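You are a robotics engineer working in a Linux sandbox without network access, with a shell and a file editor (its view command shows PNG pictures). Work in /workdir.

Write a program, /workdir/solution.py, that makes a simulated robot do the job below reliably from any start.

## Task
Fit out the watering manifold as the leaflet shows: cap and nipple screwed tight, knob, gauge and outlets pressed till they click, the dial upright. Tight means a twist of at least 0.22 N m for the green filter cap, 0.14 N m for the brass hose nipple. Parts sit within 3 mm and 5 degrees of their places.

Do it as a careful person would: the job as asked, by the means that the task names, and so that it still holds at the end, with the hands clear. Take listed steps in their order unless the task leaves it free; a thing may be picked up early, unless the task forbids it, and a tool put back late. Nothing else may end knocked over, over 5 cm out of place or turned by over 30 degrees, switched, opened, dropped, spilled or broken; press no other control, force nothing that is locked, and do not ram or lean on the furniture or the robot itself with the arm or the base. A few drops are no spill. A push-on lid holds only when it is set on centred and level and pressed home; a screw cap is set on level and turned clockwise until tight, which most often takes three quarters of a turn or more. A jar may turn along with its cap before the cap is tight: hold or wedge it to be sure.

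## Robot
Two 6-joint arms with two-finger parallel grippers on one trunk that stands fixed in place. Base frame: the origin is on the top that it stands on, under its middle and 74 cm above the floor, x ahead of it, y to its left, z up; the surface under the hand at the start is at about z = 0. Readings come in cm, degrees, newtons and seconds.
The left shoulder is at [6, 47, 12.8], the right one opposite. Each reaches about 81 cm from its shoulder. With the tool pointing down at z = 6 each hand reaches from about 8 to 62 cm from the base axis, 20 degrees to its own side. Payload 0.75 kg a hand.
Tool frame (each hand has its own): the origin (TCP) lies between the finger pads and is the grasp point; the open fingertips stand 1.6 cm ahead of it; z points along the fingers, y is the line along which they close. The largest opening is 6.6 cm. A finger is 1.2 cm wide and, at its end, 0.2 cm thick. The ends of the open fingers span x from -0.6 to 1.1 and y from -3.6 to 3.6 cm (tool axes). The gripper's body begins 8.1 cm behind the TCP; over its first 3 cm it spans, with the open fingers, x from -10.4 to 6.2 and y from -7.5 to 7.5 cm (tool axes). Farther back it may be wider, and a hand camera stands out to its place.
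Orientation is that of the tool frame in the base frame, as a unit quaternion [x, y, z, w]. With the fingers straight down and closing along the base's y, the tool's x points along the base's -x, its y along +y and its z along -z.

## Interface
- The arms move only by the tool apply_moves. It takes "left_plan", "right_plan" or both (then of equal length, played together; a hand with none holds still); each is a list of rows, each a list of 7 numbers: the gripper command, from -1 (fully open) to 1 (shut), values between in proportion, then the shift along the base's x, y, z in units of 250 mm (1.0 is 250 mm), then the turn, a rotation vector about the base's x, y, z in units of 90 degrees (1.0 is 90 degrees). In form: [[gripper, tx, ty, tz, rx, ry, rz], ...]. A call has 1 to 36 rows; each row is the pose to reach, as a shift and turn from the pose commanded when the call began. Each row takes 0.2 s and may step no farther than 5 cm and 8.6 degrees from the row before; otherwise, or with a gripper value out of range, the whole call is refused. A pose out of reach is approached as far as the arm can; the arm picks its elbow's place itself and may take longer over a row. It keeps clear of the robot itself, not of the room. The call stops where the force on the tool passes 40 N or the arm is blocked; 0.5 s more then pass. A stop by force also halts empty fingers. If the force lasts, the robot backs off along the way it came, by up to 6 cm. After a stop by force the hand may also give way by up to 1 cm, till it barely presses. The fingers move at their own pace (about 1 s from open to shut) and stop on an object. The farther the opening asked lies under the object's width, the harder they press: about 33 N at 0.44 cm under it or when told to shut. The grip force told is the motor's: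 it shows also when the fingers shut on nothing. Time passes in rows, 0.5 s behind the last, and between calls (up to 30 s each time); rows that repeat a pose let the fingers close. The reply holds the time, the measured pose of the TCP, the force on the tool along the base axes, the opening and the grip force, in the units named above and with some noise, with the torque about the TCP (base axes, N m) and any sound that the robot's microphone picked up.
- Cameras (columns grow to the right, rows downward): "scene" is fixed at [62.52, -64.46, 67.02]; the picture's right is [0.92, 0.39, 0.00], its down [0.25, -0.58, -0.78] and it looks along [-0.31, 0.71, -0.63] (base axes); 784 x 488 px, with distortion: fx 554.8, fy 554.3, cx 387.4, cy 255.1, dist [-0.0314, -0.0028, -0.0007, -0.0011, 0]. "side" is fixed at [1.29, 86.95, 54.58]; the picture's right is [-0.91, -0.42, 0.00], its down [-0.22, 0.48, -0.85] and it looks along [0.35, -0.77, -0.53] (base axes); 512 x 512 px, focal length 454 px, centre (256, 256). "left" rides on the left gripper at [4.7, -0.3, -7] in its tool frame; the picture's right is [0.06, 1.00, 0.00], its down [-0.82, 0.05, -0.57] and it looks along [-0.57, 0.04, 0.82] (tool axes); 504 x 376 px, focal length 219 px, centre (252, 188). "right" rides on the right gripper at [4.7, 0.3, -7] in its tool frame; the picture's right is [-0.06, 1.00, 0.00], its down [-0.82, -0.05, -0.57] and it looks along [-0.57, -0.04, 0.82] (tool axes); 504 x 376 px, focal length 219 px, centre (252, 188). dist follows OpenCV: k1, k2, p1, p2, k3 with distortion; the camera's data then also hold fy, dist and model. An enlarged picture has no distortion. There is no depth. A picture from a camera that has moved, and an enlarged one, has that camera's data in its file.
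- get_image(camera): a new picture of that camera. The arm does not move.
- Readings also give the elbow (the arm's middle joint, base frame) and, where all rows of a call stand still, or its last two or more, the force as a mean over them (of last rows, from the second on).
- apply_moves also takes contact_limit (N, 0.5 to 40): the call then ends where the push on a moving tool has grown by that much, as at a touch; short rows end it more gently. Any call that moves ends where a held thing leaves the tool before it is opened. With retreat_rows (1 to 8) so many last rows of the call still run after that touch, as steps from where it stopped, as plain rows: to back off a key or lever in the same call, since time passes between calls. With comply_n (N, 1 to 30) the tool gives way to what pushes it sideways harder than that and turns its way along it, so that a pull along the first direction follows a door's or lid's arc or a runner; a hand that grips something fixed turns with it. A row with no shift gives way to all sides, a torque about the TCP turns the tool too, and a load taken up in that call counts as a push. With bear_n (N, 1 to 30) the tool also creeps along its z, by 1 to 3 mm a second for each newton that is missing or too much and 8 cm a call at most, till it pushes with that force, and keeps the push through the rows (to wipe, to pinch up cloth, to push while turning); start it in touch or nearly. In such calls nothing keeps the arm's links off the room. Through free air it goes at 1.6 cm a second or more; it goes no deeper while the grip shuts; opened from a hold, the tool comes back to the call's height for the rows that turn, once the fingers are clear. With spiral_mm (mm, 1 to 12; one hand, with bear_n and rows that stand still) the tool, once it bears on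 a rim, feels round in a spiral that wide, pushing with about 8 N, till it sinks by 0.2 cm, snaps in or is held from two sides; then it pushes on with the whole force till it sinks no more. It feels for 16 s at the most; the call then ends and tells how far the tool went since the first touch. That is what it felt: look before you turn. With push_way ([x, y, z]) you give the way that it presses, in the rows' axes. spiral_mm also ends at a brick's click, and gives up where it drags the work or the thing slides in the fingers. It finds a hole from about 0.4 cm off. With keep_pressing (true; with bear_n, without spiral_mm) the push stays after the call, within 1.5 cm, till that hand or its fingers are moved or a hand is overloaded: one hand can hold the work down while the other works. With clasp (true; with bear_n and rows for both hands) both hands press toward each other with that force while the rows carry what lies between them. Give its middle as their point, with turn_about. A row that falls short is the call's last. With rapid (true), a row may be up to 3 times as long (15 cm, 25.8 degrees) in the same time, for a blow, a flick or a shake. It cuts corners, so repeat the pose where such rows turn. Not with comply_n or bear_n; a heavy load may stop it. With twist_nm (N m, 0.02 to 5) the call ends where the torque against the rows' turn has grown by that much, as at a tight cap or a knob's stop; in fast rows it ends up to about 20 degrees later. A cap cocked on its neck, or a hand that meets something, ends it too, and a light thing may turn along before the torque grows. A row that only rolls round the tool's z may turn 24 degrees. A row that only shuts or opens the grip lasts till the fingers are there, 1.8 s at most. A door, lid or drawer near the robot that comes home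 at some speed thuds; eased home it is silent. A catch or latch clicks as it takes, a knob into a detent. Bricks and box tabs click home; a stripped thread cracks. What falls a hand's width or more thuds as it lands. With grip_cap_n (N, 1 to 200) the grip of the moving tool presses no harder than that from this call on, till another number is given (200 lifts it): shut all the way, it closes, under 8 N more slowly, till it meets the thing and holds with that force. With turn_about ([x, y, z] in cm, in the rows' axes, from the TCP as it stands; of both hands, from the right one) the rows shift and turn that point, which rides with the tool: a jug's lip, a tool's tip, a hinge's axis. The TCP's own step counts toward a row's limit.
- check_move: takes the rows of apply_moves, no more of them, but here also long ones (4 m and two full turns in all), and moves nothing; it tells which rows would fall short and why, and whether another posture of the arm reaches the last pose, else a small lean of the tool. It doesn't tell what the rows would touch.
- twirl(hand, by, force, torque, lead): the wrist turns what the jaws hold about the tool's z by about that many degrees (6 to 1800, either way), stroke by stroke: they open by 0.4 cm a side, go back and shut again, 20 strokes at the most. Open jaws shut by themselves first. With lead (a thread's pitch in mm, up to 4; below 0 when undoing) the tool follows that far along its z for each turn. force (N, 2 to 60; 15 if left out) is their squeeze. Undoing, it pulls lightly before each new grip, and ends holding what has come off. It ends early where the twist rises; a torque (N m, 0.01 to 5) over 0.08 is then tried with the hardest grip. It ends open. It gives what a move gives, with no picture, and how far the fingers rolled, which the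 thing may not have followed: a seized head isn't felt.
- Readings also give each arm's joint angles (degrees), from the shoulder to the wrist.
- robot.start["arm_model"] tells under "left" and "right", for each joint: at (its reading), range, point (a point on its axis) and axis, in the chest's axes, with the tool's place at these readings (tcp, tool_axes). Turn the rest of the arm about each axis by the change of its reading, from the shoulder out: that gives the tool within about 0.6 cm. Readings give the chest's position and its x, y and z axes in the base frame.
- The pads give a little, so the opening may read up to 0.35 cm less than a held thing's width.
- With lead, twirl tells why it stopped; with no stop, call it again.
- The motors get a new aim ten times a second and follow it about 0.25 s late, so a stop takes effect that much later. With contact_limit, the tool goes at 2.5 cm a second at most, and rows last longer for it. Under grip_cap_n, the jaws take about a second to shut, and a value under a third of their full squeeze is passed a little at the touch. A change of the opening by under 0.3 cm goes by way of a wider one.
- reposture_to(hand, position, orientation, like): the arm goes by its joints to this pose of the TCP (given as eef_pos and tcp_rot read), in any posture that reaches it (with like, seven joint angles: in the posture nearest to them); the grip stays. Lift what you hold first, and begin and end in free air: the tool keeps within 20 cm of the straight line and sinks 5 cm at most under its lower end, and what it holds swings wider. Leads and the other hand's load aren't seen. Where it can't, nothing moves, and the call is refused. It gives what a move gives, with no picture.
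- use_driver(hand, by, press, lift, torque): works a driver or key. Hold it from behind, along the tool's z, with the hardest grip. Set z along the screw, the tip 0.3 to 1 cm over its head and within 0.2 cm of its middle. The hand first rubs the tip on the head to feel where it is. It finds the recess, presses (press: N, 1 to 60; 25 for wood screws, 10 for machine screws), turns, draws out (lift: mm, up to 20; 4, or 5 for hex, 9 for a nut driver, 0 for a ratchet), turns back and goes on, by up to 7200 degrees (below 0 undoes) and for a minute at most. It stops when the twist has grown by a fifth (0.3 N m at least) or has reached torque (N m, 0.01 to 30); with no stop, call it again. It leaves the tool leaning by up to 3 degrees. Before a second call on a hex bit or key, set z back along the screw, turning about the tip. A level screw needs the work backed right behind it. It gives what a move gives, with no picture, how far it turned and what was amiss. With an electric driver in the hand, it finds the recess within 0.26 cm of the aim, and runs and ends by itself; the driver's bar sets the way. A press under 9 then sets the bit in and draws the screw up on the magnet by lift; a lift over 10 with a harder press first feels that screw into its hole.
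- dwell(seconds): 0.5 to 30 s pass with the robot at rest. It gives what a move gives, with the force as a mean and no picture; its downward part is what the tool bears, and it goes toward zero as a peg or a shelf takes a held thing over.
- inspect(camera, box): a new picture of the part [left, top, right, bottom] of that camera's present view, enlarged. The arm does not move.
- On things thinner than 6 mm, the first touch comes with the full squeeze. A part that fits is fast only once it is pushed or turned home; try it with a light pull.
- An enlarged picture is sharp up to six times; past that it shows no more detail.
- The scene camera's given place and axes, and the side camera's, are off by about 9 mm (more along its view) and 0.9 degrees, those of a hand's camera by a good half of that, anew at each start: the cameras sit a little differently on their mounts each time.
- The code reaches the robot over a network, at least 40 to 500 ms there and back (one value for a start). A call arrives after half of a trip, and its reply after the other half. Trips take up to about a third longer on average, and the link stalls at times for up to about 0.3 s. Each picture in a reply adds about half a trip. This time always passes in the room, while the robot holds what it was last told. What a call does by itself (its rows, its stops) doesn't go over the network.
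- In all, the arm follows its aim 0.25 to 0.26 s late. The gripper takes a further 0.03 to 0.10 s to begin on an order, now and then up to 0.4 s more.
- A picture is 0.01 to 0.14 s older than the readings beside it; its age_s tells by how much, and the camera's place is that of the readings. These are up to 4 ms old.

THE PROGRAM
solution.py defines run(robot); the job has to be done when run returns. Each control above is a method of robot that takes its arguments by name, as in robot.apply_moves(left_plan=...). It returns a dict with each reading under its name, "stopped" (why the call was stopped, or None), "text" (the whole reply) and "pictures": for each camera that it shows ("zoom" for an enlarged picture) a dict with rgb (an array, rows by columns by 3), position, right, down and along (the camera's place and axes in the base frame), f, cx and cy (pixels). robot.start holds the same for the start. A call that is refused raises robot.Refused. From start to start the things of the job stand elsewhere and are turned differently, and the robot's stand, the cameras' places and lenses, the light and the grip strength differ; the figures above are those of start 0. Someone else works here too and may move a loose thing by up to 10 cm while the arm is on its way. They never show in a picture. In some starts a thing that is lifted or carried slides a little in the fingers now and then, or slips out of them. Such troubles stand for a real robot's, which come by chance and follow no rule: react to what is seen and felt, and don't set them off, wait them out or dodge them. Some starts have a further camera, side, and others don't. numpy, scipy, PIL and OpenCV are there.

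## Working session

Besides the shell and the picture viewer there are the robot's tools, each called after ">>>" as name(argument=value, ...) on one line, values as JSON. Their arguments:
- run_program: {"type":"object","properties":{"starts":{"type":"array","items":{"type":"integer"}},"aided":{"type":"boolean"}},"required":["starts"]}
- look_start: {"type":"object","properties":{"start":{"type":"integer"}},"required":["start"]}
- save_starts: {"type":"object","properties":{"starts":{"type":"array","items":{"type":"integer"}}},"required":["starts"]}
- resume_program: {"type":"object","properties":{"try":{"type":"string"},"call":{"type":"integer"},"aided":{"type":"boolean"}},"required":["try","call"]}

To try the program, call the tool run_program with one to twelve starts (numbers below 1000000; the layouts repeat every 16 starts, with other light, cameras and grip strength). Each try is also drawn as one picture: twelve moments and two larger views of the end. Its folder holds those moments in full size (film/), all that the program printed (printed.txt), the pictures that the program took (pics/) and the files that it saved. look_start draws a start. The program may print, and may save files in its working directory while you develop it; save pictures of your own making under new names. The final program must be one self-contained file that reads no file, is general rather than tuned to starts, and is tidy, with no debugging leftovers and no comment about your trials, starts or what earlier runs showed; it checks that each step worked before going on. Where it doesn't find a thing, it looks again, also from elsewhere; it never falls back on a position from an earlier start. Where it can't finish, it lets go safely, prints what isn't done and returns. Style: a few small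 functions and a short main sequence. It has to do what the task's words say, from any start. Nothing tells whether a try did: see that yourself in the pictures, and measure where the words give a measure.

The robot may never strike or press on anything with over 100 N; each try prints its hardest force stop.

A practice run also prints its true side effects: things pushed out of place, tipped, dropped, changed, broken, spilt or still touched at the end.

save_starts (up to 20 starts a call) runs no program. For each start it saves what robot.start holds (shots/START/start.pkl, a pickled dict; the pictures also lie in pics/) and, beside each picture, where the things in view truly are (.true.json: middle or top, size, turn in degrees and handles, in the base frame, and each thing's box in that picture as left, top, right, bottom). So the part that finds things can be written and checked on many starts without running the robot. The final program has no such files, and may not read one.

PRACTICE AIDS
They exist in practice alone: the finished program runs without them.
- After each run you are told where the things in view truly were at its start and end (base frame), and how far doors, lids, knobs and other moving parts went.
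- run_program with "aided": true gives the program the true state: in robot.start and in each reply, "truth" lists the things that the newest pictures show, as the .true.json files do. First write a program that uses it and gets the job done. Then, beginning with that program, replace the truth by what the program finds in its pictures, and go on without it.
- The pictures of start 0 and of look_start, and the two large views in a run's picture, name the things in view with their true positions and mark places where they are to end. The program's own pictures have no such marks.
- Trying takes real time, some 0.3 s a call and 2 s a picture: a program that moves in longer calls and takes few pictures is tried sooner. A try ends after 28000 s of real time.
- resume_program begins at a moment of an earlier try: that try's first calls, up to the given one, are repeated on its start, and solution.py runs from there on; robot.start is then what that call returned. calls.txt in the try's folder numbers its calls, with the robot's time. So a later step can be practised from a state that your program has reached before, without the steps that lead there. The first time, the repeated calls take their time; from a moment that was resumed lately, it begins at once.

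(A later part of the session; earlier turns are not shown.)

```bash
cd /workdir; cat dev/src/c_arm.py dev/src/d_calib.py
```

```text
# ---------------------------------------------------------------- the arms

# A finger in the tool frame, y counted from its inner face: its outline seen from the side, and its edges
# as the hand camera sees them.
PAD = np.array([(-2.44, 0, -5), (-.11, 0, 1.61), (.89, 0, 1.61), (1.84, 0, -3.2)])
FINGER_EDGES = np.array([[(.89, .15, 1.61), (1.4, 1.31, -.97)], [(.89, 0, 1.61), (-.11, 0, 1.61)],
                         [(-.11, 0, 1.61), (-1.28, .32, -1.7)]])
FINGER_HULL = np.array([(-.15, -.03, 1.66), (.93, -.03, 1.66), (.93, .25, 1.66), (2.05, 2.7, -3.6), (-2.6, .6, -5.2),
                        (-2.6, 4, -5.2), (1.5, 4.5, -5)])


def both_fingers(points, width):
    return [(points + [0, width / 2, 0]) * [1, side, 1] for side in (1, -1)]


class Arm:
    """One arm: its kinematics, its calibration and its moves. Poses given to it and by it are true ones."""

    def __init__(self, link, name):
        self.link, self.name, self.side = link, name, 1 if name == 'left' else -1
        model = link.reading['arm_model'][name]
        shoulder, elbow, wrist = np.array(model['point'])[[1, 3, 5]]
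        self.shoulder = shoulder + [0, 0, link.reading['chest position'][2]]
        self.lengths = norm(elbow - shoulder), norm(wrist - elbow), norm(model['tcp'] - wrist)
        self.limits = radians(np.array(model['range'])[[0, 1, 3, 4, 5, 6]])
        self.limits[1:3] += (self.solve(self.read_pose())[1:3] - radians(model['at'])[[1, 3]])[:, None]
        self.limits[[3, 4], 0], self.limits[3, 1] = radians([-100, 18]), radians(100)
        self.design_mount = self.mount = inv(self.read_pose()) @ camera_pose(link.reading['pictures'][name])
        self.offsets = np.zeros(6)
        self.opening = 6.6

    def forward(self, joints):
        waist, shoulder, elbow, twist, bend, roll = joints
        upper = turn(waist * Z) @ turn(shoulder * Y)
        fore = upper @ turn(elbow * Y)
        hand = fore @ turn(twist * Z) @ turn(bend * Y) @ turn(roll * Z)
        return pose(hand, self.shoulder + np.c_[upper[:, 2], fore[:, 2], hand[:, 2]] @ self.lengths)

    def solve(self, tool):
        """The joint angles for a tool pose; the arm is stretched out where it does not reach."""
        upper, fore, hand = self.lengths
        x, y, z = tool[:3, 3] - hand * tool[:3, 2] - self.shoulder
        elbow = np.arccos(np.clip((x * x + y * y + z * z - upper ** 2 - fore ** 2) / (2 * upper * fore), -1, 1))
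        shoulder = np.arctan2(np.hypot(x, y), z) - np.arctan2(fore * np.sin(elbow), upper + fore * np.cos(elbow))
        waist = np.arctan2(y, x)
        wrist = (turn(waist * Z) @ turn((shoulder + elbow) * Y)).T @ tool[:3, :3]
        return np.array([waist, shoulder, elbow, np.arctan2(wrist[1, 2], wrist[0, 2]),
                         np.arccos(np.clip(wrist[2, 2], -1, 1)), np.arctan2(wrist[2, 1], -wrist[2, 0])])

    def slack(self, tool):
        """How far the pose keeps the joints from their ends and from a straight elbow; negative beyond them."""
        joints = self.solve(tool)
        return min(joints[2] - radians(20), *(joints - self.limits[:, 0]), *(self.limits[:, 1] - radians(4) - joints),
                   joints[5] - self.limits[5, 0] - radians(4))

    def read_pose(self):
        reading = self.link.reading
        return pose(Rotation.from_quat(reading[self.name + '_tcp_rot']).as_matrix(), reading[self.name + '_eef_pos'])

    @property
    def tool(self):
        return self.forward(self.solve(self.read_pose()) + self.offsets)

    @property
    def width(self):
        return self.link.reading[self.name + '_width']

    def play(self, steps, tool='apply_moves', **options):
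        """Run rows given as turns and shifts from the pose last commanded."""
        rows = [[float(v) for v in (1 - self.opening / 3.3, *step[3:] / 25, *step[:3] / radians(90))] for step in steps]
        return self.link.call(tool, **{self.name + '_plan': rows}, **options)

    def follow(self, tools, **options):
        """Pass through tool poses, one a row."""
        for k in range(0, len(tools), 36):
            start = self.read_pose()
            steps = [step_between(start, self.forward(self.solve(tool) - self.offsets)) for tool in tools[k:k + 36]]
            reply = self.play(steps, **options)
            if reply.get('stopped'):
                break
        return reply

    def glide(self, goal, pace=2., **options):
        """Go straight to a tool pose, `pace` cm a row."""
        start = self.tool
        step = step_between(start, goal)
        count = int(np.ceil(max(norm(step[3:]) / pace, norm(step[:3]) / radians(7), .5)))
        return self.follow([nudged(start, step * (k + 1) / count) for k in range(count)], **options)

    def ease(self, goal, point, gain=1):
        """Back off and ease in to where `point` (tool frame) is at the goal pose.

        The joints stick, but they come to rest alike when they arrive alike, and then go on straight down.
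        """
        tool = self.tool
        miss = np.r_[step_between(tool, goal)[:3], put(goal, point) - put(tool, point)] * gain
        back = np.r_[radians(3) * unit((tool[:3, 3] - self.shoulder) * [1, 1, 0]), 2.5 * Z]
        count = int(max(norm((miss + back)[3:]) / 3, norm((miss + back)[:3]) / radians(6))) + 1
        steps = [*np.linspace(0, miss + back, count + 1)[1:], *(miss + k * back for k in (1, .6, .25, .08, 0))]
        self.demand(self.play([step - np.r_[0, 0, 0, np.cross(step[:3], tool[:3, :3] @ point)] for step in steps]))

    def settle(self, goal, point, across=.08):
        """Ease in again and again till `point` is where it would be at the goal pose."""
        for gain in (1, 1, .7, .7, .7):
            miss = put(goal, point) - put(self.tool, point)
            if norm(miss[:2]) < across and abs(miss[2]) < .25:
                break
            self.ease(goal, point, gain)

    def sink(self, depth, pace=.5, **options):
        """Go straight down from the pose last commanded; up for a negative depth."""
        count = int(abs(depth) / pace) + 1
        return self.play([np.r_[0, 0, 0, -depth * Z] * (k + 1) / count for k in range(count)], **options)

    def bear(self, force, rows=6, **options):
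        return self.play([np.zeros(6)] * rows, bear_n=force, push_way=[0, 0, -1], **options)

    def demand(self, reply):
        if reply['stopped']:
            raise Trouble(f'the {self.name} arm was stopped: {reply["stopped"]}')

    def grip(self, opening, **options):
        self.opening = float(np.clip(opening, 0, 6.6))
        return self.play([np.zeros(6)], **options)

    def look(self, point=None, span=0):
        """A picture: the whole view, or enlarged to about `span` cm around a point."""
        if point is None:
            return Picture(self.link.call('get_image', camera=self.name)['pictures'][self.name], self)
        lens = self.link.lenses[self.name]
        size = np.array(lens['rgb'].shape[1::-1])
        x, y, depth = put(inv(self.tool @ self.mount), point)
        half = size / 2 / np.clip(size[1] * depth / lens['f'] / span, 1.2, 6)
        middle = np.clip(np.array([x, y]) / depth * lens['f'] + [lens['cx'], lens['cy']], half, size - half)
        box = [int(v) for v in (*middle - half, *middle + half)]
        return Picture(self.link.call('inspect', camera=self.name, box=box)['pictures']['zoom'], self)


class Link:
    """The robot, with its latest readings."""

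    def __init__(self, robot):
        self.robot, self.reading, self.lenses = robot, robot.start, robot.start['pictures']

    def call(self, name, **arguments):
        try:
            reply = getattr(self.robot, name)(**arguments)
        except self.robot.Refused as refusal:
            raise Trouble(f'{name} was refused: {refusal}')
        if 'left_eef_pos' in reply:
            self.reading = reply
        return reply


def joint_path(arm, tools):
    """Rows that lead through the tool poses with the joints moving evenly, easing off at the end."""
    corners = [arm.solve(tool) for tool in tools]
    joints = np.vstack([np.linspace(a, b, 12, endpoint=False) for a, b in zip(corners, corners[1:])] + corners[-1:])
    poses = [arm.forward(q) for q in joints]
    steps = np.array([step_between(a, b) for a, b in zip(poses, poses[1:])])
    rows = np.r_[0, np.cumsum(np.maximum(norm(steps[:, 3:], axis=1) / 4.2, norm(steps[:, :3], axis=1) / radians(7.8)))]
    marks = np.r_[np.linspace(0, max(rows[-1] - .6, 0), int(rows[-1] + .4) + 1)[1:], max(rows[-1] - .15, 0), rows[-1]]
    return [arm.forward([np.interp(mark, rows, column) for column in joints.T]) for mark in marks]


# ---------------------------------------------------------------- calibration

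class Calibration:
    """The manifold's pose, the arms' joint offsets and the cameras' mounts, from all sightings so far."""

    DOUBT = np.r_[np.tile(np.r_[radians([1.5, .7, .7, 4, 4, 4]), radians([.6] * 3), [.6] * 3], 2), 1, 50, 50, .3]

    def __init__(self, arms):
        self.arms, self.values = arms, np.zeros(28)
        self.sightings, self.fingers = {}, []
        self.guess = self.manifold = None

    def adopt(self, values):
        for arm, own in zip(self.arms, values[:24].reshape(2, 12)):
            arm.offsets, arm.mount = own[:6], nudged(arm.design_mount, own[6:])
        if self.guess is not None:
            self.manifold = nudged(self.guess, np.r_[0, 0, values[24:]])

    def miss(self, picture):
        """How far a sighting is from what the calibration predicts, in units of its own uncertainty."""
        arm, (seen, anchor, weight, _) = picture.arm, self.sightings[picture]
        camera = arm.forward(picture.joints + arm.offsets) @ arm.mount
        return weight @ step_between(camera @ seen @ anchor, self.manifold @ anchor)

    def misfit(self, values):
        self.adopt(values)
        misses = [self.miss(picture) for picture in self.sightings]
        misses += [weight @ step_between(arm.mount @ seen, np.eye(4)) for arm, seen, weight in self.fingers]
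        return np.concatenate([values / self.DOUBT] + [miss / (1 + miss @ miss / 40) ** .35 for miss in misses])

    def update(self):
        self.values = least_squares(self.misfit, self.values, x_scale=np.minimum(self.DOUBT, 1), max_nfev=8, ftol=1e-3).x
        self.adopt(self.values)

    @staticmethod
    def weight(information, transfer, noise):
        spread = transfer @ inv(information + 1e-3 * np.eye(6)) @ transfer.T + np.diag(np.repeat(noise, 3) ** 2)
        return np.linalg.cholesky(inv(spread)).T

    def note_manifold(self, picture, frame, spans, count=3000):
        """Search a picture for the manifold around a frame, and keep the best sighting of that picture."""
        picture.place()
        frame, share, information = locate(MANIFOLD, frame, picture, spans, count)
        points, transfer = MANIFOLD.edges(picture, frame)[0], np.eye(6)
        if len(points) > 500 and share > self.sightings.get(picture, [.45])[-1]:
            if self.guess is None:
                self.guess = pose(turn(np.arctan2(frame[1, 0], frame[0, 0]) * Z), frame[:3, 3] * [1, 1, 0])
            transfer[3:, :3] = np.cross(frame[:3, :3] @ points.mean(0), np.eye(3))
            weight = self.weight(information, transfer, (radians(.12), .03))
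            self.sightings[picture] = inv(picture.camera) @ frame, pose(place=points.mean(0)), weight, share
            self.update()

    def note_fingers(self, picture):
        """Take in where a picture shows the fingertips."""
        shape = Shape([], np.vstack(both_fingers(FINGER_EDGES, picture.width)), .05)
        picture.covered[:] = 0
        frame, share, information = locate(shape, picture.tool, picture, (.005, .005, .005, 1, 1, 1), 10000)
        if share > .6:
            weight = self.weight(information, np.kron(np.eye(2), picture.tool[:3, :3].T), (radians(.2), .015))
            self.fingers.append((picture.arm, inv(picture.camera) @ frame, weight))
            self.update()
        return share

    def agreeing(self, arm):
        return [picture for picture in self.sightings if picture.arm is arm and norm(self.miss(picture)) < 4.5]
```

```bash
cd /workdir; cat dev/src/f_room.py dev/src/g_plan.py; cat dev/x4.py
```

```text
# ---------------------------------------------------------------- keeping clear

CELL, CORNER, GRID = .25, np.array([-20., -85.]), (420, 680)
MARGINS = (.25, .5, 1, 1.75)


def cells(points):
    """Row and column of the table's grid under each point."""
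    index = np.clip((np.asarray(points)[..., :2] - CORNER) / CELL + .5, 0, np.array(GRID) - 1).astype(int)
    return index[..., 0], index[..., 1]


def stamp(heights, points, radius, top):
    """Raise the height map to `top` within `radius` of the points' convex hull."""
    hull, area = cv2.convexHull(np.int32(np.c_[cells(points)][:, ::-1])), np.zeros(GRID, np.uint8)
    cv2.fillConvexPoly(area, hull, 1)
    cv2.polylines(area, [hull], True, 1, max(1, int(2 * radius / CELL + .5)))
    np.maximum(heights, area * np.float32(top), out=heights)


def surface(kind, frame=np.eye(4), count=12):
    """Points on the circles of a part's profile: one row of points for each corner of the profile."""
    angles = np.linspace(0, 2 * np.pi, count, endpoint=False)
    return put(frame, [np.c_[r * np.cos(angles), r * np.sin(angles), np.full(count, z)] for r, z in PROFILES[kind]])


def block_points(xs, ys, zs, spacing=1.3):
    """Points on the faces of a box."""
    ticks = [np.linspace(a, b, int((b - a) / spacing) + 2) for a, b in (xs, ys, zs)]
    points = np.array(list(product(*ticks)))
    return points[((points == points.min(0)) | (points == points.max(0))).any(1)]


HAND_BODY = np.vstack([block_points((-3.8, 3.8), (-7.7, 7.7), (-11, -7.7)), block_points((3, 6.5), (-2, 2), (-8, -5.3)),
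                       block_points((-10.8, 6.5), (-4, 4), (-12, -7.7), 1.7),
                       block_points((-4.5, 4.5), (-4.5, 4.5), (-23, -13), 3)])
FINGER_BODY = np.array([(-.11 - .35 * back + x * (1 + .55 * back), y * (.15 + .45 * back), 1.61 - back)
                        for back in (0, .5, 1, 1.7, 2.5, 3.5, 4.5, 6, 7.5) for x in (0, .5, 1) for y in (0, .5, 1)])


def hand_points(opening):
    return np.vstack([HAND_BODY, *both_fingers(FINGER_BODY, opening)])


class Room:
    """The heights of everything that the hands must keep off, widened by several margins."""

    def __init__(self, heights):
        kernels = [cv2.getStructuringElement(cv2.MORPH_ELLIPSE, (2 * int(m / CELL) + 1,) * 2) for m in MARGINS]
        self.heights, self.widened = heights, np.array([cv2.dilate(heights, kernel) for kernel in kernels])

    def clearance(self, points):
        """How many of the margins the points keep."""
        return int((self.widened[(slice(None), *cells(points))] <= points[:, 2]).all(1).sum())


def fixed_heights(arms, manifold, free_to):
    """The robot, the manifold, and the leaflets and the wall, taken to rise from x = `free_to` on."""
    x = CORNER[0] + CELL * np.arange(GRID[0], dtype=np.float32)
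    heights = np.repeat(np.where(x > max(67, free_to + 5), 99, np.maximum(x - free_to, 0) * 1.4)[:, None], GRID[1], 1)
    stamp(heights, [(0, 0)], 5.5, 5)
    stamp(heights, [(0, 0), (-10, 0)], 4, 99)
    for arm in arms:
        for radius, top in ((10.8, 1), (7.5, 8.5), (5.5, 18)):
            stamp(heights, [arm.shoulder], radius, top)
    if manifold is not None:
        stamp(heights, put(manifold, list(product((-PLATE_X, PLATE_X), (-PLATE_Y, PLATE_Y), [0]))), 0, PLATE_TOP)
        for start, end, radius in PIPES:
            stamp(heights, put(manifold, [(*start, 0), (*end, 0)]), radius, PIPE_Z + radius)
        for profile, at in UPRIGHTS:
            for radius, top in profile[1:4:2]:
                stamp(heights, put(manifold, [(*at, 0)]), radius, top)
    return heights


def travel(arm, goal, room, load=np.zeros((0, 3))):
    """Move to a tool pose by the first of several ways that keeps the hand and its load clear."""
    start, points = arm.tool, np.vstack([hand_points(max(arm.width, arm.opening)), load])

    def raised(tool, height):
        for lift in np.arange(height - tool[2, 3], 0, -1.):
            if arm.slack(shifted(tool, lift * Z)) > -radians(6):
                return [shifted(tool, lift * Z)]
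        return []

    def risk(path):
        risks = []
        for tool in path:
            near_end = min(norm(tool[:2, 3] - end[:2, 3]) for end in (start, goal)) < 2.5
            risks.append((1 if near_end else 3) - room.clearance(put(tool, points) - (.3 if near_end else 1.5) * Z))
        return np.maximum(risks, 0).sum()

    middle = pose(tool_axes(0, 0), (30, 25 * arm.side, 24))
    ways = [[start, *raised(start, height), *via, *raised(goal, height), goal]
            for via in ([], [middle]) for height in (0, 13, 16, 20, 25)]
    best = None
    for way in ways:
        path = joint_path(arm, way)
        best = min(best or (np.inf,), (risk(path), path), key=lambda item: item[0])
        if best[0] == 0:
            break
    arm.demand(arm.follow(best[1]))
    if norm(arm.tool[:3, 3] - goal[:3, 3]) > 3:
        raise Trouble('the arm did not arrive')


# ---------------------------------------------------------------- choosing grasps

# For each part: the height of the grip point, the width there, and how far the fingertips reach below it.
GRIPS = {'ring': (.26, 4.6, .2), 'screen': (4.9, 2.42, 1), 'cap': (2.8, 4.7, 1.4), 'nipple': (1.05, 2.86, .8),
         'knob': (2.5, 3, .75), 'gauge': (2.95, 4, .8), 'plug': (2.2, 1.6, .75), 'dripper': (2.1, 1.9, .7),
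         'mister': (5.7, 1.54, .8)}
SCREWED = {'cap': .22, 'nipple': .14}
YAWS = radians(np.arange(0, 360, 15))


class Part:
    """A part and where it is: the frame has its origin at the foot and z along the axis."""

    def __init__(self, kind, frame):
        self.kind, self.frame, self.seated = kind, frame, False
        self.radius, self.height = np.max(PROFILES[kind], axis=0)

    @property
    def middle(self):
        return put(self.frame, (0, 0, self.height / 2))

    @property
    def upright(self):
        return self.frame[2, 2] > np.cos(radians(6))

    @property
    def opening(self):
        return min(GRIPS[self.kind][1] + 1.3, 6.6)


def pad_point(down, depth):
    """The middle of the pad at `depth` above its lowest corner, for a direction `down` in the tool frame."""
    levels = PAD @ down
    lowest = levels.argmax()
    sides = (slice(None, lowest + 1), slice(None, lowest - 1, -1))
    return np.mean([[np.interp(levels[lowest] - depth, levels[side], c) for c in PAD[side].T] for side in sides], axis=0)


def grasp_pose(part, yaw, lean):
    """The tool pose that takes the part with the fingers closing across its axis."""
    height, width, depth = GRIPS[part.kind]
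    axis = part.frame[:3, 2]
    axes = tool_axes(yaw, lean)
    axes = turn(np.cross(axes[:, 1], unit(axes[:, 1] - (axes[:, 1] @ axis) * axis))) @ axes
    if abs(axis[2]) < .9:
        height = min(height, part.height / 2 + .4)
        depth = min(depth, put(part.frame, height * Z)[2] - surface(part.kind, part.frame)[..., 2].min() - .25)
    pad = pad_point(-axes[2], max(depth, .2))
    if part.kind in SCREWED and lean == 0:
        pad[0] = 0
    return pose(axes, put(part.frame, height * Z) - axes @ pad)


def pose_cost(arm, tool, points, room):
    """How unwelcome a tool pose is, with the approach from above; infinite where it cannot be used."""
    slack = min(arm.slack(tool), arm.slack(shifted(tool, 4 * Z)) + radians(5))
    if slack < 0:
        return np.inf
    joints = arm.solve(tool)
    crowding = (np.inf, 4, 1.5, .4, 0)[room.clearance(put(tool, points))]
    return crowding + 6 * max(0, radians(20) - slack) + .25 * abs(joints[5] - joints[0]) + .3 * abs(joints[3])


def picks(arms, part, room):
    """The usable grasps of a part where it lies: (cost, arm, yaw, lean)."""
    axis, points = part.frame[:3, 2], hand_points(part.opening)
    yaws = YAWS if abs(axis[2]) > .97 else np.arctan2(axis[1], axis[0]) + np.array([0, np.pi])
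    found = []
    for lean, yaw in product(radians([-35, -25, -12, 0, 10, 20, 30, 40, 48, 55]), yaws):
        tool = grasp_pose(part, yaw, lean)
        for arm in arms:
            cost = pose_cost(arm, tool, points, room) + lean_cost(lean)
            if cost < np.inf:
                found.append((cost, arm, yaw, lean))
    return sorted(found, key=lambda item: item[0])


def lean_cost(lean):
    return 5 * (lean - radians(8)) ** 2


def best_move(part, grasps, goals, room):
    """The cheapest grasp and goal frame with which a hand can bring the part to one of the goals."""
    points, best, tried = hand_points(GRIPS[part.kind][1] + .8), None, set()
    for cost, arm, yaw, lean in grasps:
        held = inv(grasp_pose(part, yaw, lean)) @ part.frame
        key = arm, tuple(np.round(held[:3, 2 if len(goals) > 1 else 0], 2))
        if key in tried or (best and cost > best[0]):
            continue
        tried.add(key)
        for goal in goals:
            tool = goal @ inv(held)
            total = cost + pose_cost(arm, tool, points, room) + lean_cost(np.arcsin(-tool[2, 0]))
            if total < (best[0] if best else np.inf) and tool[2, 2] < -.5:
                best = total, arm, yaw, lean, goal
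    return best


def spun(frame):
    return [frame @ pose(turn(yaw * Z)) for yaw in YAWS]


def say(*a):
    print(*a, file=open('say.txt', 'a'))

SURVEY = ((14, 21, -8), (28, 21, 0), (40, 21, 4), (48, 22, 10), (49, 44, 6), (41, 44, 0), (28, 44, 0))

class Job:
    def __init__(self, robot):
        self.link = Link(robot)
        self.arms = [Arm(self.link, 'left'), Arm(self.link, 'right')]
        self.cal = Calibration(self.arms)
        self.parts = []

    def room(self, without=None):
        free_to = max([47.5] + ([without.middle[0] + 3] if without else []))
        heights = fixed_heights(self.arms, self.cal.manifold, free_to)
        for part in self.parts:
            if part is not without:
                points = surface(part.kind, part.frame).reshape(-1, 3)
                stamp(heights, points, 0, points[:, 2].max())
        return Room(heights)

    def park(self, arm):
        goal = pose(tool_axes(0, 0), (30, 50 * arm.side, 26))
        if norm(arm.tool[:3, 3] - goal[:3, 3]) > 8:
            travel(arm, goal, self.room())

    def use(self, arm):
        self.park(self.arms[arm.side > 0])

    def calibrate(self, arm):
        s, cal = arm.side, self.cal
        self.use(arm)
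        travel(arm, pose(tool_axes(0, radians(12)), (30, 10 * s, 28)), self.room())
        for w in (3., 6.6):
            arm.grip(w)
            say('fingers', round(cal.note_fingers(arm.look(put(arm.tool, (0, 0, .8)), w + 1)), 2))
        ps = [arm.look()]
        if cal.manifold is None: cal.note_manifold(ps[0], pose(place=(35, 4, 0)), (.09, .09, .3, 8, 15, 1.2), 30000)
        else: cal.note_manifold(ps[0], cal.manifold, (.09, .09, .2, 4, 4, 1.5), 15000)
        for y, yaw, lean, d in ((0, 0, 20, 17), (0, -50, 25, 15), (3, -100, 0, 15), (10, -40, -10, 14), (5, 70, 10, 15)):
            target = put(cal.manifold, (0, y * s, 4))
            for k in range(30):
                A = tool_axes(radians(yaw * s), radians(lean))
                G = pose(A, target - d * A[:, 2] - 1.5 * A[:, 0])
                if arm.slack(G) > radians(5): break
                target = target + unit((arm.shoulder - target) * [1, 1, 0])
            travel(arm, G, self.room())
            ps.append(arm.look())
            cal.note_manifold(ps[-1], cal.manifold, (.08, .08, .1, 2.5, 2.5, 1.5), 8000)
        for p in ps:
            if p not in cal.agreeing(arm): cal.note_manifold(p, cal.manifold, (.02, .02, .02, .6, .6, .6))
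        say(' '.join('%.2f/%.1f' % (cal.sightings[p][-1], norm(cal.miss(p))) if p in cal.sightings else '-' for p in ps))
        for x, y, lean in SURVEY:
            travel(arm, pose(tool_axes(0, radians(lean)), (x, y * s, 28)), self.room())
            arm.look()
        if s < 0:
            travel(arm, pose(tool_axes(radians(15), radians(35)), (36, -6, 26)), self.room())
            arm.look(np.array([58, 0, 8.]), 34)
        v = cal.values
        say(np.degrees(v[:9]), v[9:12], '\n', np.degrees(v[12:21]), v[21:24], cal.manifold[:3, 3])
        _pk.dump((cal.guess, v), open('cal.pkl', 'wb'))


def truth_parts():
    seen = {}
    for _, _, r, _ in LOG:
        for t in r.get('truth') or []:
            seen[(t['name'], round(t['centre'][0]), round(t['centre'][1]))] = t
    parts = []
    for t in seen.values():
        kind = t['name'].split()[-1]
        if kind in PROFILES and t['tilt'] < 3:
            parts.append(Part(kind, pose(turn(radians(t['yaw']) * Z), (*t['centre'][:2], t['foot_top_z'][0]))))
    return parts


def tr(kind, near):
    T = [t for t in LOG[-1][2].get('truth') or [] if t['name'].endswith(kind)]
    if not T: return None
    t = min(T, key=lambda t: norm(np.array(t['centre'][:2]) - near[:2]))
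    return 'T%s tilt %s yaw %s z%s' % (t['centre'][:2], t['tilt'], t['yaw'], t['foot_top_z'])


def brief(r, arm):
    n = arm.name
    rest = [l for l in r['text'].split('\n') if not any(k in l for k in ('left_', 'right_', 'chest', 'allow', 'truth', 'time_s')) and l.strip()]
    return 't%.0f F%s M%s w%.2f %s' % (r['time_s'], r.get(n + '_mean force', r[n + '_force']), r[n + '_moment'], r[n + '_width'], rest)


def measure(arm, part, span=1.2):
    p = arm.look(part.middle, max(part.height, 2 * part.radius) + 4)
    W, share, H = locate(SHAPES[part.kind], part.frame, p, (.003, .003, .003, span, span, .15))
    say('measure', part.kind, round(share, 2), W[:3, 3] - part.frame[:3, 3], tr(part.kind, W[:3, 3]))
    part.frame = W
    return share


def screw(job, arm, kind, local, held, depth):
    axis = local[:3, 3]
    r = arm.bear(4, 8); say(depth(), brief(r, arm), tr(kind, axis))
    total = 0
    for stroke in range(12):
        roll = arm.solve(arm.tool)[5]
        room = np.degrees(radians(150) - roll)
        if room > 30:
            n = int(min(room, 280) // 14)
            z = arm.read_pose()[:3, 2]
            r = arm.play([np.r_[z * radians(14) * (k + 1), 0, 0, 0] for k in range(n)], bear_n=3, twist_nm=SCREWED[kind] * .6)
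            total += np.degrees(arm.solve(arm.tool)[5] - roll)
            say('stroke', round(total), depth(), brief(r, arm), tr(kind, axis))
            if r['stopped']:
                for k in range(14):
                    roll = arm.solve(arm.tool)[5]
                    if roll > radians(165): break
                    z = arm.read_pose()[:3, 2]
                    r = arm.play([np.r_[z * radians(3) * (k + 1), 0, 0, 0] for k in range(2)])
                    total += np.degrees(arm.solve(arm.tool)[5] - roll)
                    say('  more', round(total), brief(r, arm), tr(kind, axis))
                    if r[arm.name + '_moment'][2] > SCREWED[kind] * 2.2: return
                else:
                    if abs(r[arm.name + '_moment'][2]) > SCREWED[kind]: return
        foot = (arm.tool @ held)[:3, 3]
        arm.grip(GRIPS[kind][1] + 1.2)
        roll = arm.solve(arm.tool)[5]
        n = int((roll - radians(-140)) // radians(22))
        z = arm.read_pose()[:3, 2]
        arm.play([np.r_[-z * radians(22) * (k + 1), 0, 0, 0] for k in range(n)])
        d0 = depth()
        arm.grip(0)
        say('regrip', d0, depth(), np.degrees(arm.tool[:2, 2]))


def run(robot):
    job = Job(robot)
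    for arm in job.arms:
        job.calibrate(arm)
    job.parts = truth_parts()
    todo = [('ring', 0, FILTER_Y, 5.2, 6.93), ('screen', 0, FILTER_Y, 3.3, 6.93), ('cap', 0, FILTER_Y, 5.7, 9.2), ('nipple', 0, NIPPLE_Y, 4.6, 5.8),
            ('knob', 0, KNOB_Y, 4.2, 5.4), ('gauge', 0, GAUGE_Y, 4.2, 5.4), ('plug', 3, OUTLET_YS[1], 4.2, 5.4), ('plug', -3, OUTLET_YS[2], 4.2, 5.4),
            ('dripper', -3, OUTLET_YS[0], 4.2, 5.4), ('dripper', -3, OUTLET_YS[1], 4.2, 5.4), ('dripper', -3, OUTLET_YS[3], 4.2, 5.4),
            ('mister', 3, OUTLET_YS[0], 4.2, 5.4), ('mister', 3, OUTLET_YS[2], 4.2, 5.4), ('mister', 3, OUTLET_YS[3], 4.2, 5.4)]
    for kind, x, y, z, mouth in todo:
      try:
        goal = job.cal.manifold @ pose(place=(x, y, z))
        options = []
        for part in job.parts:
            if part.kind == kind and not part.seated:
                room = job.room(part)
                g = [o for o in picks(job.arms, part, room) if kind not in SCREWED or o[3] == 0]
                m = best_move(part, g, spun(goal), room)
                if m: options.append((m, part, room))
                else: say('  none for', kind, part.frame[:3, 3], len(g))
        if not options:
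            say('no plan', kind); continue
        (cost, arm, yaw, lean, goal), part, room = min(options, key=lambda o: o[0][0])
        say('\n==', kind, arm.name, round(cost, 1), np.degrees([yaw, lean]), 'call', len(LOG), job.link.reading['time_s'])
        job.use(arm)
        arm.opening = part.opening
        G = grasp_pose(part, yaw, lean)
        r = arm.follow(joint_path(arm, [arm.tool, shifted(G, 12 * Z), G])[::-3][::-1], tool='check_move')
        say('check', list(r), r['text'][:300])
        over = part.height - GRIPS[kind][0] + GRIPS[kind][2] + .6
        travel(arm, shifted(G, (over + 4.5) * Z), room)
        if measure(arm, part, 2) < .45: part.seated = True; continue
        tip = np.array([.4, 0, 1.3])
        arm.ease(shifted(grasp_pose(part, yaw, lean), (over + 1.2) * Z), tip)
        if measure(arm, part, .5) < .45: part.seated = True; continue
        G = grasp_pose(part, yaw, lean)
        n = len(LOG); arm.settle(shifted(G, over * Z), tip, .12)
        arm.sink(put(arm.tool, tip)[2] - put(G, tip)[2])
        d = put(arm.tool, tip)[2] - put(G, tip)[2]
        if d > .08: arm.sink(d)
        say('settle', len(LOG) - n, put(arm.tool, tip) - put(G, tip), round(d, 2))
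        r = arm.grip(0)
        held = inv(arm.tool) @ part.frame
        say('grip', arm.width, r[arm.name + '_finger_force'], tr(kind, G[:3, 3]))
        if arm.width < 1: arm.grip(4); arm.sink(-6); part.seated = True; continue
        arm.sink(-4, 1.5)
        travel(arm, shifted(goal, (mouth - z + 4) * Z) @ inv(held), room, surface(kind, held).reshape(-1, 3))
        local = goal
        for k in range(3):
            G = shifted(local, (mouth - z + .5) * Z) @ inv(held)
            n = len(LOG)
            if k == 0: arm.ease(shifted(G, 1.3 * Z), held[:3, 3])
            else: arm.settle(G, held[:3, 3])
            say('settle', len(LOG) - n, put(arm.tool, held[:3, 3]) - put(G, held[:3, 3]))
            if k == 2: break
            p = arm.look(put(arm.tool @ held, (0, 0, part.height / 2 - 1)), max(11, part.height + 5))
            W, share, H = fit(SHAPES[kind], p.tool @ held, [p], (.3, .2, .1, .05), (.02, .03, .02, .3, .2, .3), p.tool[:3, :3])
            e = step_between(held, inv(p.tool) @ W); held = inv(p.tool) @ W
            p.cover(surface(kind, p.tool @ held).reshape(-1, 3))
            for q in job.parts:
                if q is not part: p.cover(surface(q.kind, q.frame).reshape(-1, 3))
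            M, sh, H = fit(MANIFOLD, job.cal.manifold, [p], (.3, .2, .1, .05), (.005,) * 3 + (.2,) * 3)
            local = M @ inv(job.cal.manifold) @ goal
            say('held', round(share, 2), np.degrees(e[:3]), e[3:], 'man', round(sh, 2), (local - goal)[:3, 3], 'w', arm.width, tr(kind, goal[:3, 3]))
        if kind == 'gauge': arm.look(put(arm.tool @ held, (0, 0, 3.9)), 5)
        depth = lambda: (arm.tool @ held)[:3, 3] - local[:3, 3]
        if kind == 'ring':
            r = arm.sink(depth()[2] - .1, .3); say(depth(), brief(r, arm), tr(kind, goal[:3, 3]))
        elif kind in SCREWED:
            if kind == 'cap': arm.sink(depth()[2] - 1.6); say(depth())
            screw(job, arm, kind, local, held, depth)
        else:
            r = arm.bear(4, 12 if kind == 'screen' else 6); say(4, depth(), brief(r, arm), tr(kind, goal[:3, 3]))
            if depth()[2] > mouth - z - .35:
                r = arm.bear(6, spiral_mm=3); say('spiral', depth(), brief(r, arm), tr(kind, goal[:3, 3]))
            for force in (8, 12, 17, 24) if kind != 'screen' else (4,):
                if r.get('heard'): break
                r = arm.bear(force, 6); say(force, depth(), brief(r, arm), tr(kind, goal[:3, 3]))
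        r = arm.grip(GRIPS[kind][1] + .8)
        part.frame = local if kind != 'screen' else arm.tool @ held; part.seated = True
        r = arm.sink(-5, 1.2); say(brief(r, arm))
        measure(arm, part, .3)
      except Trouble as t:
        say('TROUBLE', t); arm.grip(4); arm.sink(-5); part.seated = True
    for arm in job.arms:
        job.park(arm)
```

```bash
cd /workdir; cat dev/devlog.py dev/replay.py dev/mont.py; cat dev/u12.py
```

```text
# ---- development wrapper (not part of the final program)
import pickle as _pk, time as _tm, traceback as _tb
LOG = []
_call = Link.call
def _logged(self, name, **k):
    r = _call(self, name, **k)
    LOG.append((name, k, {a: b for a, b in r.items() if a != 'pictures'}, {c: {a: b for a, b in p.items() if a != 'rgb'} for c, p in r.get('pictures', {}).items()}))
    return r
Link.call = _logged
_run = run
def run(robot):
    np.set_printoptions(precision=2, suppress=True, linewidth=200)
    LOG.append(('start', {}, {a: v for a, v in robot.start.items() if a != 'pictures'}, {c: {a: b for a, b in p.items() if a != 'rgb'} for c, p in robot.start['pictures'].items()}))
    t = _tm.time()
    try:
        _run(robot)
    except Exception:
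        print(_tb.format_exc())
    finally:
        _pk.dump(LOG, open('log.pkl', 'wb'))
        print('calls', len(LOG), 'real', round(_tm.time() - t), 'cpu', round(_tm.process_time()))
import os;os.environ['OMP_NUM_THREADS']='1'
from lib import *
import pickle,json,glob,time
from mont import mont
np.set_printoptions(precision=2,suppress=True,linewidth=200)
class Run:
    """pictures of an earlier try, placed by its last calibration"""
    def __init__(s,d):
        s.d=d=d if '/' in d else '/workdir/runs/'+d
        s.L=pickle.load(open(d+'/log.pkl','rb'));fs=sorted(f for f in glob.glob(d+'/pics/*.png') if '/000_' not in f)
        class R: pass
        r=R();r.start=dict(s.L[0][2]);r.start['pictures']={c:dict(p,rgb=np.zeros((376,504,3),np.uint8)) for c,p in s.L[0][3].items()}
        s.link=Link(r);s.arms=[Arm(s.link,'left'),Arm(s.link,'right')];s.cal=Calibration(s.arms)
        if os.path.exists(d+'/cal.pkl'):
            s.cal.guess,s.cal.values=pickle.load(open(d+'/cal.pkl','rb'));s.cal.adopt(s.cal.values)
        s.items=[];read=r.start;k=0
        for n,(name,kw,rep,pics) in enumerate(s.L[1:]):
            if 'left_eef_pos' in rep: read=rep
            for c,p in pics.items():
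                s.items.append((fs[k] if k<len(fs) else None,kw.get('camera'),c,p,read,rep.get('truth'),n+1));k+=1
    def pic(s,i):
        f,cam,c,p,read,truth,n=s.items[i];s.link.reading=read
        P=Picture(dict(p,rgb=cv2.imread(f)[...,::-1].copy()),s.arms[cam=='right']);P.file=f;P.truth=truth;P.kind=c;P.call=n;return P
    def find(s,num): return s.pic([i for i,t in enumerate(s.items) if f'/{num:03d}_' in t[0]][0])
def draw(pic,items,z=2,mask=False):
    im=cv2.resize(pic.rgb[...,::-1],None,fx=z,fy=z,interpolation=cv2.INTER_CUBIC)
    for shape,W in items:
        for u in pic.project(put(W,shape.edges(pic,W)[0]))[0]: cv2.circle(im,tuple(np.round(((u+.5)*z-.5)*16).astype(int)),10,(255,0,255),-1,cv2.LINE_AA,4)
    if mask: cv2.polylines(im,[c*z for c in cv2.findContours(pic.covered,cv2.RETR_LIST,cv2.CHAIN_APPROX_SIMPLE)[0]],True,(0,255,255))
    return im
def show(ims,cols=3,scale=1,labels=None): cv2.imwrite('/workdir/tmp/a.png',mont(ims,cols,scale,labels))
import cv2,numpy as np,glob,sys
def mont(ims,cols=3,scale=1,labels=None):
    h=max(i.shape[0] for i in ims);w=max(i.shape[1] for i in ims)
    out=np.zeros((h*((len(ims)+cols-1)//cols),w*cols,3),np.uint8)
    for k,i in enumerate(ims):
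        y,x=h*(k//cols),w*(k%cols)
        out[y:y+i.shape[0],x:x+i.shape[1]]=i
        if labels: cv2.putText(out,labels[k],(x+4,y+14),0,0.45,(0,255,255),1,cv2.LINE_AA)
    return cv2.resize(out,None,fx=scale,fy=scale,interpolation=cv2.INTER_AREA if scale<1 else cv2.INTER_CUBIC)
if __name__=='__main__':
    cols=int(sys.argv[1]);scale=float(sys.argv[2]);fs=sys.argv[3:]
    cv2.imwrite('/workdir/tmp/a.png',mont([cv2.imread(f) for f in fs],cols,scale,[f.split('/')[-1][:-4] for f in fs]))
from replay import *
R=Run('011_start6'); p=R.pic(2)
import copy
gx,gy=np.meshgrid(np.arange(0,76,1.),np.arange(-65,66,1.),indexing='ij'); G=np.dstack([gx,gy,0*gx])
def cov(poses):
    n=np.zeros(gx.shape)
    for arm in R.arms:
        arm.offsets=np.zeros(6); arm.mount=arm.design_mount
        for x,y,z,yaw,lean in poses:
            T=pose(tool_axes(radians(yaw*arm.side),radians(lean)),(x,y*arm.side,z)); p.arm=arm; p.width=6.6; p.joints=arm.solve(T); p.place()
            if arm.side>0: print((x,y),round(np.degrees(arm.slack(T))),np.degrees(p.joints).round())
            n+=p.shows(G)&(norm(G-p.camera[:3,3],axis=2)<58)
    return n
A=cov([(16,12,28,0,-8),(31,10,28,-90,5),(34,21,28,-90,0),(34,33,28,-90,0),(34,45,28,-90,0),(32,57,28,-90,0),(47,30,28,0,0),(20,32,28,-40,-15)])
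for r in A[::-4,::-3].astype(int): print(''.join(str(min(v,9)) if v else '.' for v in r))
```

View /workdir/start0/pics/000_scene.png

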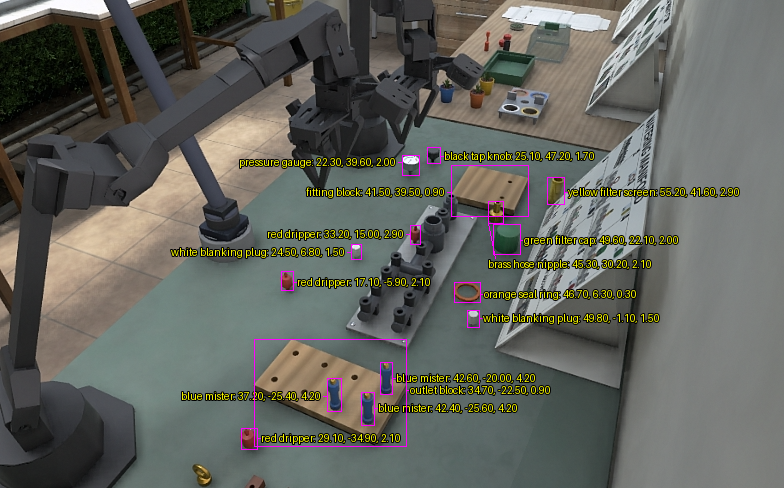

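```bash
cd /workdir; sed -n '/== cap/,/== knob/p' runs/011_start12/say.txt | cut -c1-260; grep -n "" runs/011_start12/calls.txt | sed -n '100,135p' | cut -c1-200
```

```text
== cap left 0.6 [0. 0.] call 104 180.5
check ['stopped', 'text', 'every row is in reach', 'truth', 'pictures'] every row is in reach
measure cap 0.85 [-0.01 -0.   -0.28] T[16.3, 19.6] tilt 0 yaw -96.0 z[0.0, 4.0]
measure cap 0.79 [-0.02 -0.04  0.07] T[16.3, 19.6] tilt 0 yaw -96.0 z[0.0, 4.0]
settle 2 [ 0.02  0.03 -0.03] -0.03
grip 4.53 23.5 T[16.3, 19.7] tilt 0 yaw -96.0 z[0.0, 4.0]
settle 1 [ 0.12 -0.2   1.64]
held 0.81 [ 0.07  0.07 -0.  ] [ 0.06  0.09 -0.09] man 0.76 [-0.   -0.02  0.02] w 4.53 T[31.5, 10.3] tilt 1 yaw -90.0 z[11.6, 15.7]
settle 1 [-0.01 -0.06  0.17]
held 0.8 [ 0.17 -0.15 -0.  ] [-0.02 -0.01  0.01] man 0.8 [-0.01 -0.04  0.03] w 4.53 T[31.5, 10.4] tilt 0 yaw -90.0 z[10.0, 14.1]
settle 0 [ 0.02 -0.04  0.15]
[ 0.01 -0.03  1.69]
[ 0.02 -0.04  0.35] t209 F[0.22, -1.2, 4.49] M[0.41, 0.26, -0.01] w4.53 [] T[31.5, 10.4] tilt 0 yaw -90.0 z[6.3, 10.3]
stroke 209 [ 0.03 -0.07  0.23] t213 F[-5.1, 6.2, 5.2] M[-0.39, -0.08, 0.04] w4.52 [] T[31.5, 10.4] tilt 0 yaw 61.0 z[6.2, 10.2]
regrip [ 0.04  0.05 -0.41] [-0.    0.09 -0.43] [-0.96  0.66]
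stroke 488 [-0.1   0.04 -0.73] t226 F[1.4, -4.2, 7.9] M[0.43, 0.04, 0.04] w4.58 [] T[31.5, 10.4] tilt 0 yaw 140.0 z[6.0, 10.0]
regrip [-0.08  0.11 -0.85] [-0.02  0.08 -0.93] [-1.98  2.21]
stroke 752 [-0.04  0.05 -1.33] t240 F[3.3, -4.0, 9.9] M[0.38, 0.14, 0.15] w4.61 [] T[31.5, 10.4] tilt 0 yaw -127.0 z[5.9, 9.9]
regrip [-0.12  0.17 -1.77] [ 0.01  0.11 -1.87] [-2.63  3.27]
stroke 759 [ 0.12  0.26 -1.87] t247 F[2.2, -3.9, 2.0] M[0.17, 0.17, -0.14] w4.70 ['stopped in row 3 (left hand): the torque grew by the amount asked; the commanded pose is now the measured one'] T[31.5, 10.4] tilt 0 yaw -139.0 z[5.9, 9.9]
  more 762 t249 F[-3.0, 3.8, 0.0] M[-0.66, -0.68, 0.18] w4.74 [] T[31.5, 10.4] tilt 0 yaw -146.0 z[5.9, 9.9]
  more 769 t250 F[-2.6, 5.5, -4.4] M[-0.29, -0.53, 0.06] w4.69 [] T[31.5, 10.4] tilt 0 yaw -159.0 z[5.9, 9.9]
  more 775 t251 F[1.2, 2.6, -4.6] M[0.03, -0.14, 0.14] w4.67 [] T[31.5, 10.4] tilt 0 yaw -171.0 z[5.9, 9.9]
  more 779 t252 F[4.1, -1.1, 0.3] M[0.26, 0.05, 0.39] w4.65 [] T[31.5, 10.4] tilt 0 yaw -180.0 z[5.8, 9.9]
  more 785 t254 F[3.7, -0.9, 1.0] M[0.14, -0.15, 0.39] w4.60 [] T[31.5, 10.4] tilt 0 yaw 170.0 z[5.8, 9.8]
  more 792 t255 F[7.5, -4.4, 0.0] M[0.11, -0.16, 0.28] w4.58 [] T[31.5, 10.4] tilt 0 yaw 166.0 z[5.8, 9.8]
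  more 797 t256 F[6.1, -4.9, 0.8] M[0.18, -0.14, 0.48] w4.58 [] T[31.5, 10.4] tilt 0 yaw 165.0 z[5.8, 9.8]
  more 802 t257 F[5.7, -3.5, -2.6] M[-0.12, -0.34, 0.61] w4.58 [] T[31.5, 10.4] tilt 0 yaw 163.0 z[5.8, 9.8]
t261 F[0.6, -0.7, -4.6] M[-0.13, -0.02, 0.0] w5.53 []
measure cap 0.81 [ 0.06  0.   -0.14] T[31.5, 10.4] tilt 0 yaw 156.0 z[5.8, 9.8]

== nipple left 2.4 [75.  0.] call 144 260.9
check ['stopped', 'text', 'every row is in reach', 'truth', 'pictures'] every row is in reach
measure nipple 0.68 [-0.1   0.26  0.14] T[49.1, 34.4] tilt 0 yaw 136.0 z[0.0, 4.2]
measure nipple 0.71 [-0.02 -0.   -0.03] T[49.1, 34.4] tilt 0 yaw 136.0 z[0.0, 4.2]
settle 2 [-0.02  0.09  0.08] 0.08
grip 2.73 24.1 T[49.1, 34.4] tilt 0 yaw 136.0 z[0.0, 4.2]
settle 1 [-0.28 -0.    2.14]
held 0.54 [-0.13  0.56 -0.  ] [ 0.14  0.02 -0.01] man 0.69 [-0.08 -0.    0.  ] w 2.73 T[31.2, 21.3] tilt 1 yaw 60.0 z[8.4, 12.6]
settle 1 [ 0.08 -0.02  0.01]
held 0.68 [-0.01  0.13 -0.  ] [0.02 0.04 0.11] man 0.76 [-0.11 -0.02  0.02] w 2.73 T[31.6, 21.3] tilt 0 yaw 60.0 z[6.2, 10.5]
settle 2 [ 0.03 -0.05 -0.  ]
[-0.   -0.05  0.49] t294 F[0.21, -0.89, 2.98] M[0.3, 0.16, 0.0] w2.74 [] T[31.5, 21.2] tilt 0 yaw 60.0 z[5.2, 9.4]
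stroke 181 [ 0.13 -0.06  0.38] t298 F[-6.8, 4.7, 6.8] M[0.0, -0.15, 0.06] w2.77 [] T[31.5, 21.2] tilt 0 yaw -122.0 z[5.1, 9.3]
regrip [ 0.18 -0.26 -0.02] [-0.01 -0.22 -0.11] [-2.75  0.31]
stroke 445 [ 0.22 -0.04 -0.36] t311 F[0.5, -3.7, 5.2] M[0.21, 0.09, 0.1] w2.74 [] T[31.5, 21.2] tilt 0 yaw -33.0 z[4.9, 9.1]
regrip [ 0.08 -0.24 -0.44] [-0.   -0.14 -0.51] [-4.58  2.21]
stroke 450 [ 0.06 -0.03 -0.53] t323 F[1.8, -1.6, 0.2] M[-0.05, 0.05, -0.07] w2.97 ['stopped in row 2 (left hand): the torque grew by the amount asked; the commanded pose is now the measured one'] T[31.5, 21.2] tilt 0 yaw -41.0 z[4.9, 9.1]
  more 454 t324 F[-1.0, 0.9, -0.7] M[-0.14, -0.65, 0.18] w2.97 [] T[31.5, 21.2] tilt 0 yaw -51.0 z[4.9, 9.1]
  more 460 t326 F[-1.4, 2.5, 0.5] M[-0.11, -0.5, 0.14] w2.98 [] T[31.5, 21.2] tilt 0 yaw -61.0 z[4.9, 9.1]
  more 467 t327 F[-0.5, 2.9, -2.5] M[-0.02, -0.37, 0.09] w2.98 [] T[31.5, 21.2] tilt 0 yaw -75.0 z[4.9, 9.1]
  more 472 t328 F[0.5, 1.6, -2.3] M[0.2, -0.01, 0.17] w2.96 [] T[31.5, 21.2] tilt 0 yaw -86.0 z[4.9, 9.1]
  more 479 t329 F[2.5, 2.5, -6.3] M[0.15, -0.01, 0.16] w2.91 [] T[31.5, 21.2] tilt 0 yaw -98.0 z[4.9, 9.1]
  more 485 t330 F[6.5, -1.4, -7.9] M[0.22, 0.0, 0.11] w2.87 [] T[31.5, 21.2] tilt 0 yaw -112.0 z[4.9, 9.1]
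  more 490 t332 F[6.3, -0.2, -7.1] M[0.32, -0.09, 0.33] w2.80 [] T[31.5, 21.2] tilt 0 yaw -121.0 z[4.9, 9.1]
t335 F[1.3, -1.1, -5.6] M[-0.13, -0.08, 0.0] w3.69 []
measure nipple 0.74 [0.1  0.   0.18] T[31.5, 21.2] tilt 0 yaw -122.0 z[4.9, 9.1]

== knob left 0.4 [345.  10.] call 180 335.4
100:100 177.5 s apply_moves
101:101 178.7 s apply_moves
102:102 180.5 s apply_moves
103:103 180.8 s inspect
104:104 182.7 s check_move
105:105 184.7 s apply_moves
106:106 185.0 s inspect
107:107 188.4 s apply_moves
108:108 188.7 s inspect
109:109 191.9 s apply_moves
110:110 194.1 s apply_moves
111:111 195.8 s apply_moves
112:112 197.2 s apply_moves
113:113 199.4 s apply_moves
114:114 201.4 s apply_moves
115:115 201.7 s inspect
116:116 203.9 s apply_moves
117:117 204.3 s inspect
118:118 206.6 s apply_moves
119:119 209.0 s apply_moves
120:120 213.0 s apply_moves
121:121 214.6 s apply_moves
122:122 218.0 s apply_moves
123:123 219.7 s apply_moves
124:124 226.1 s apply_moves
125:125 227.3 s apply_moves
126:126 230.5 s apply_moves
127:127 232.4 s apply_moves
128:128 239.5 s apply_moves
129:129 241.1 s apply_moves
130:130 244.3 s apply_moves
131:131 246.2 s apply_moves
132:132 247.4 s apply_moves
133:133 248.7 s apply_moves
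134:134 249.8 s apply_moves
135:135 251.1 s apply_moves
```

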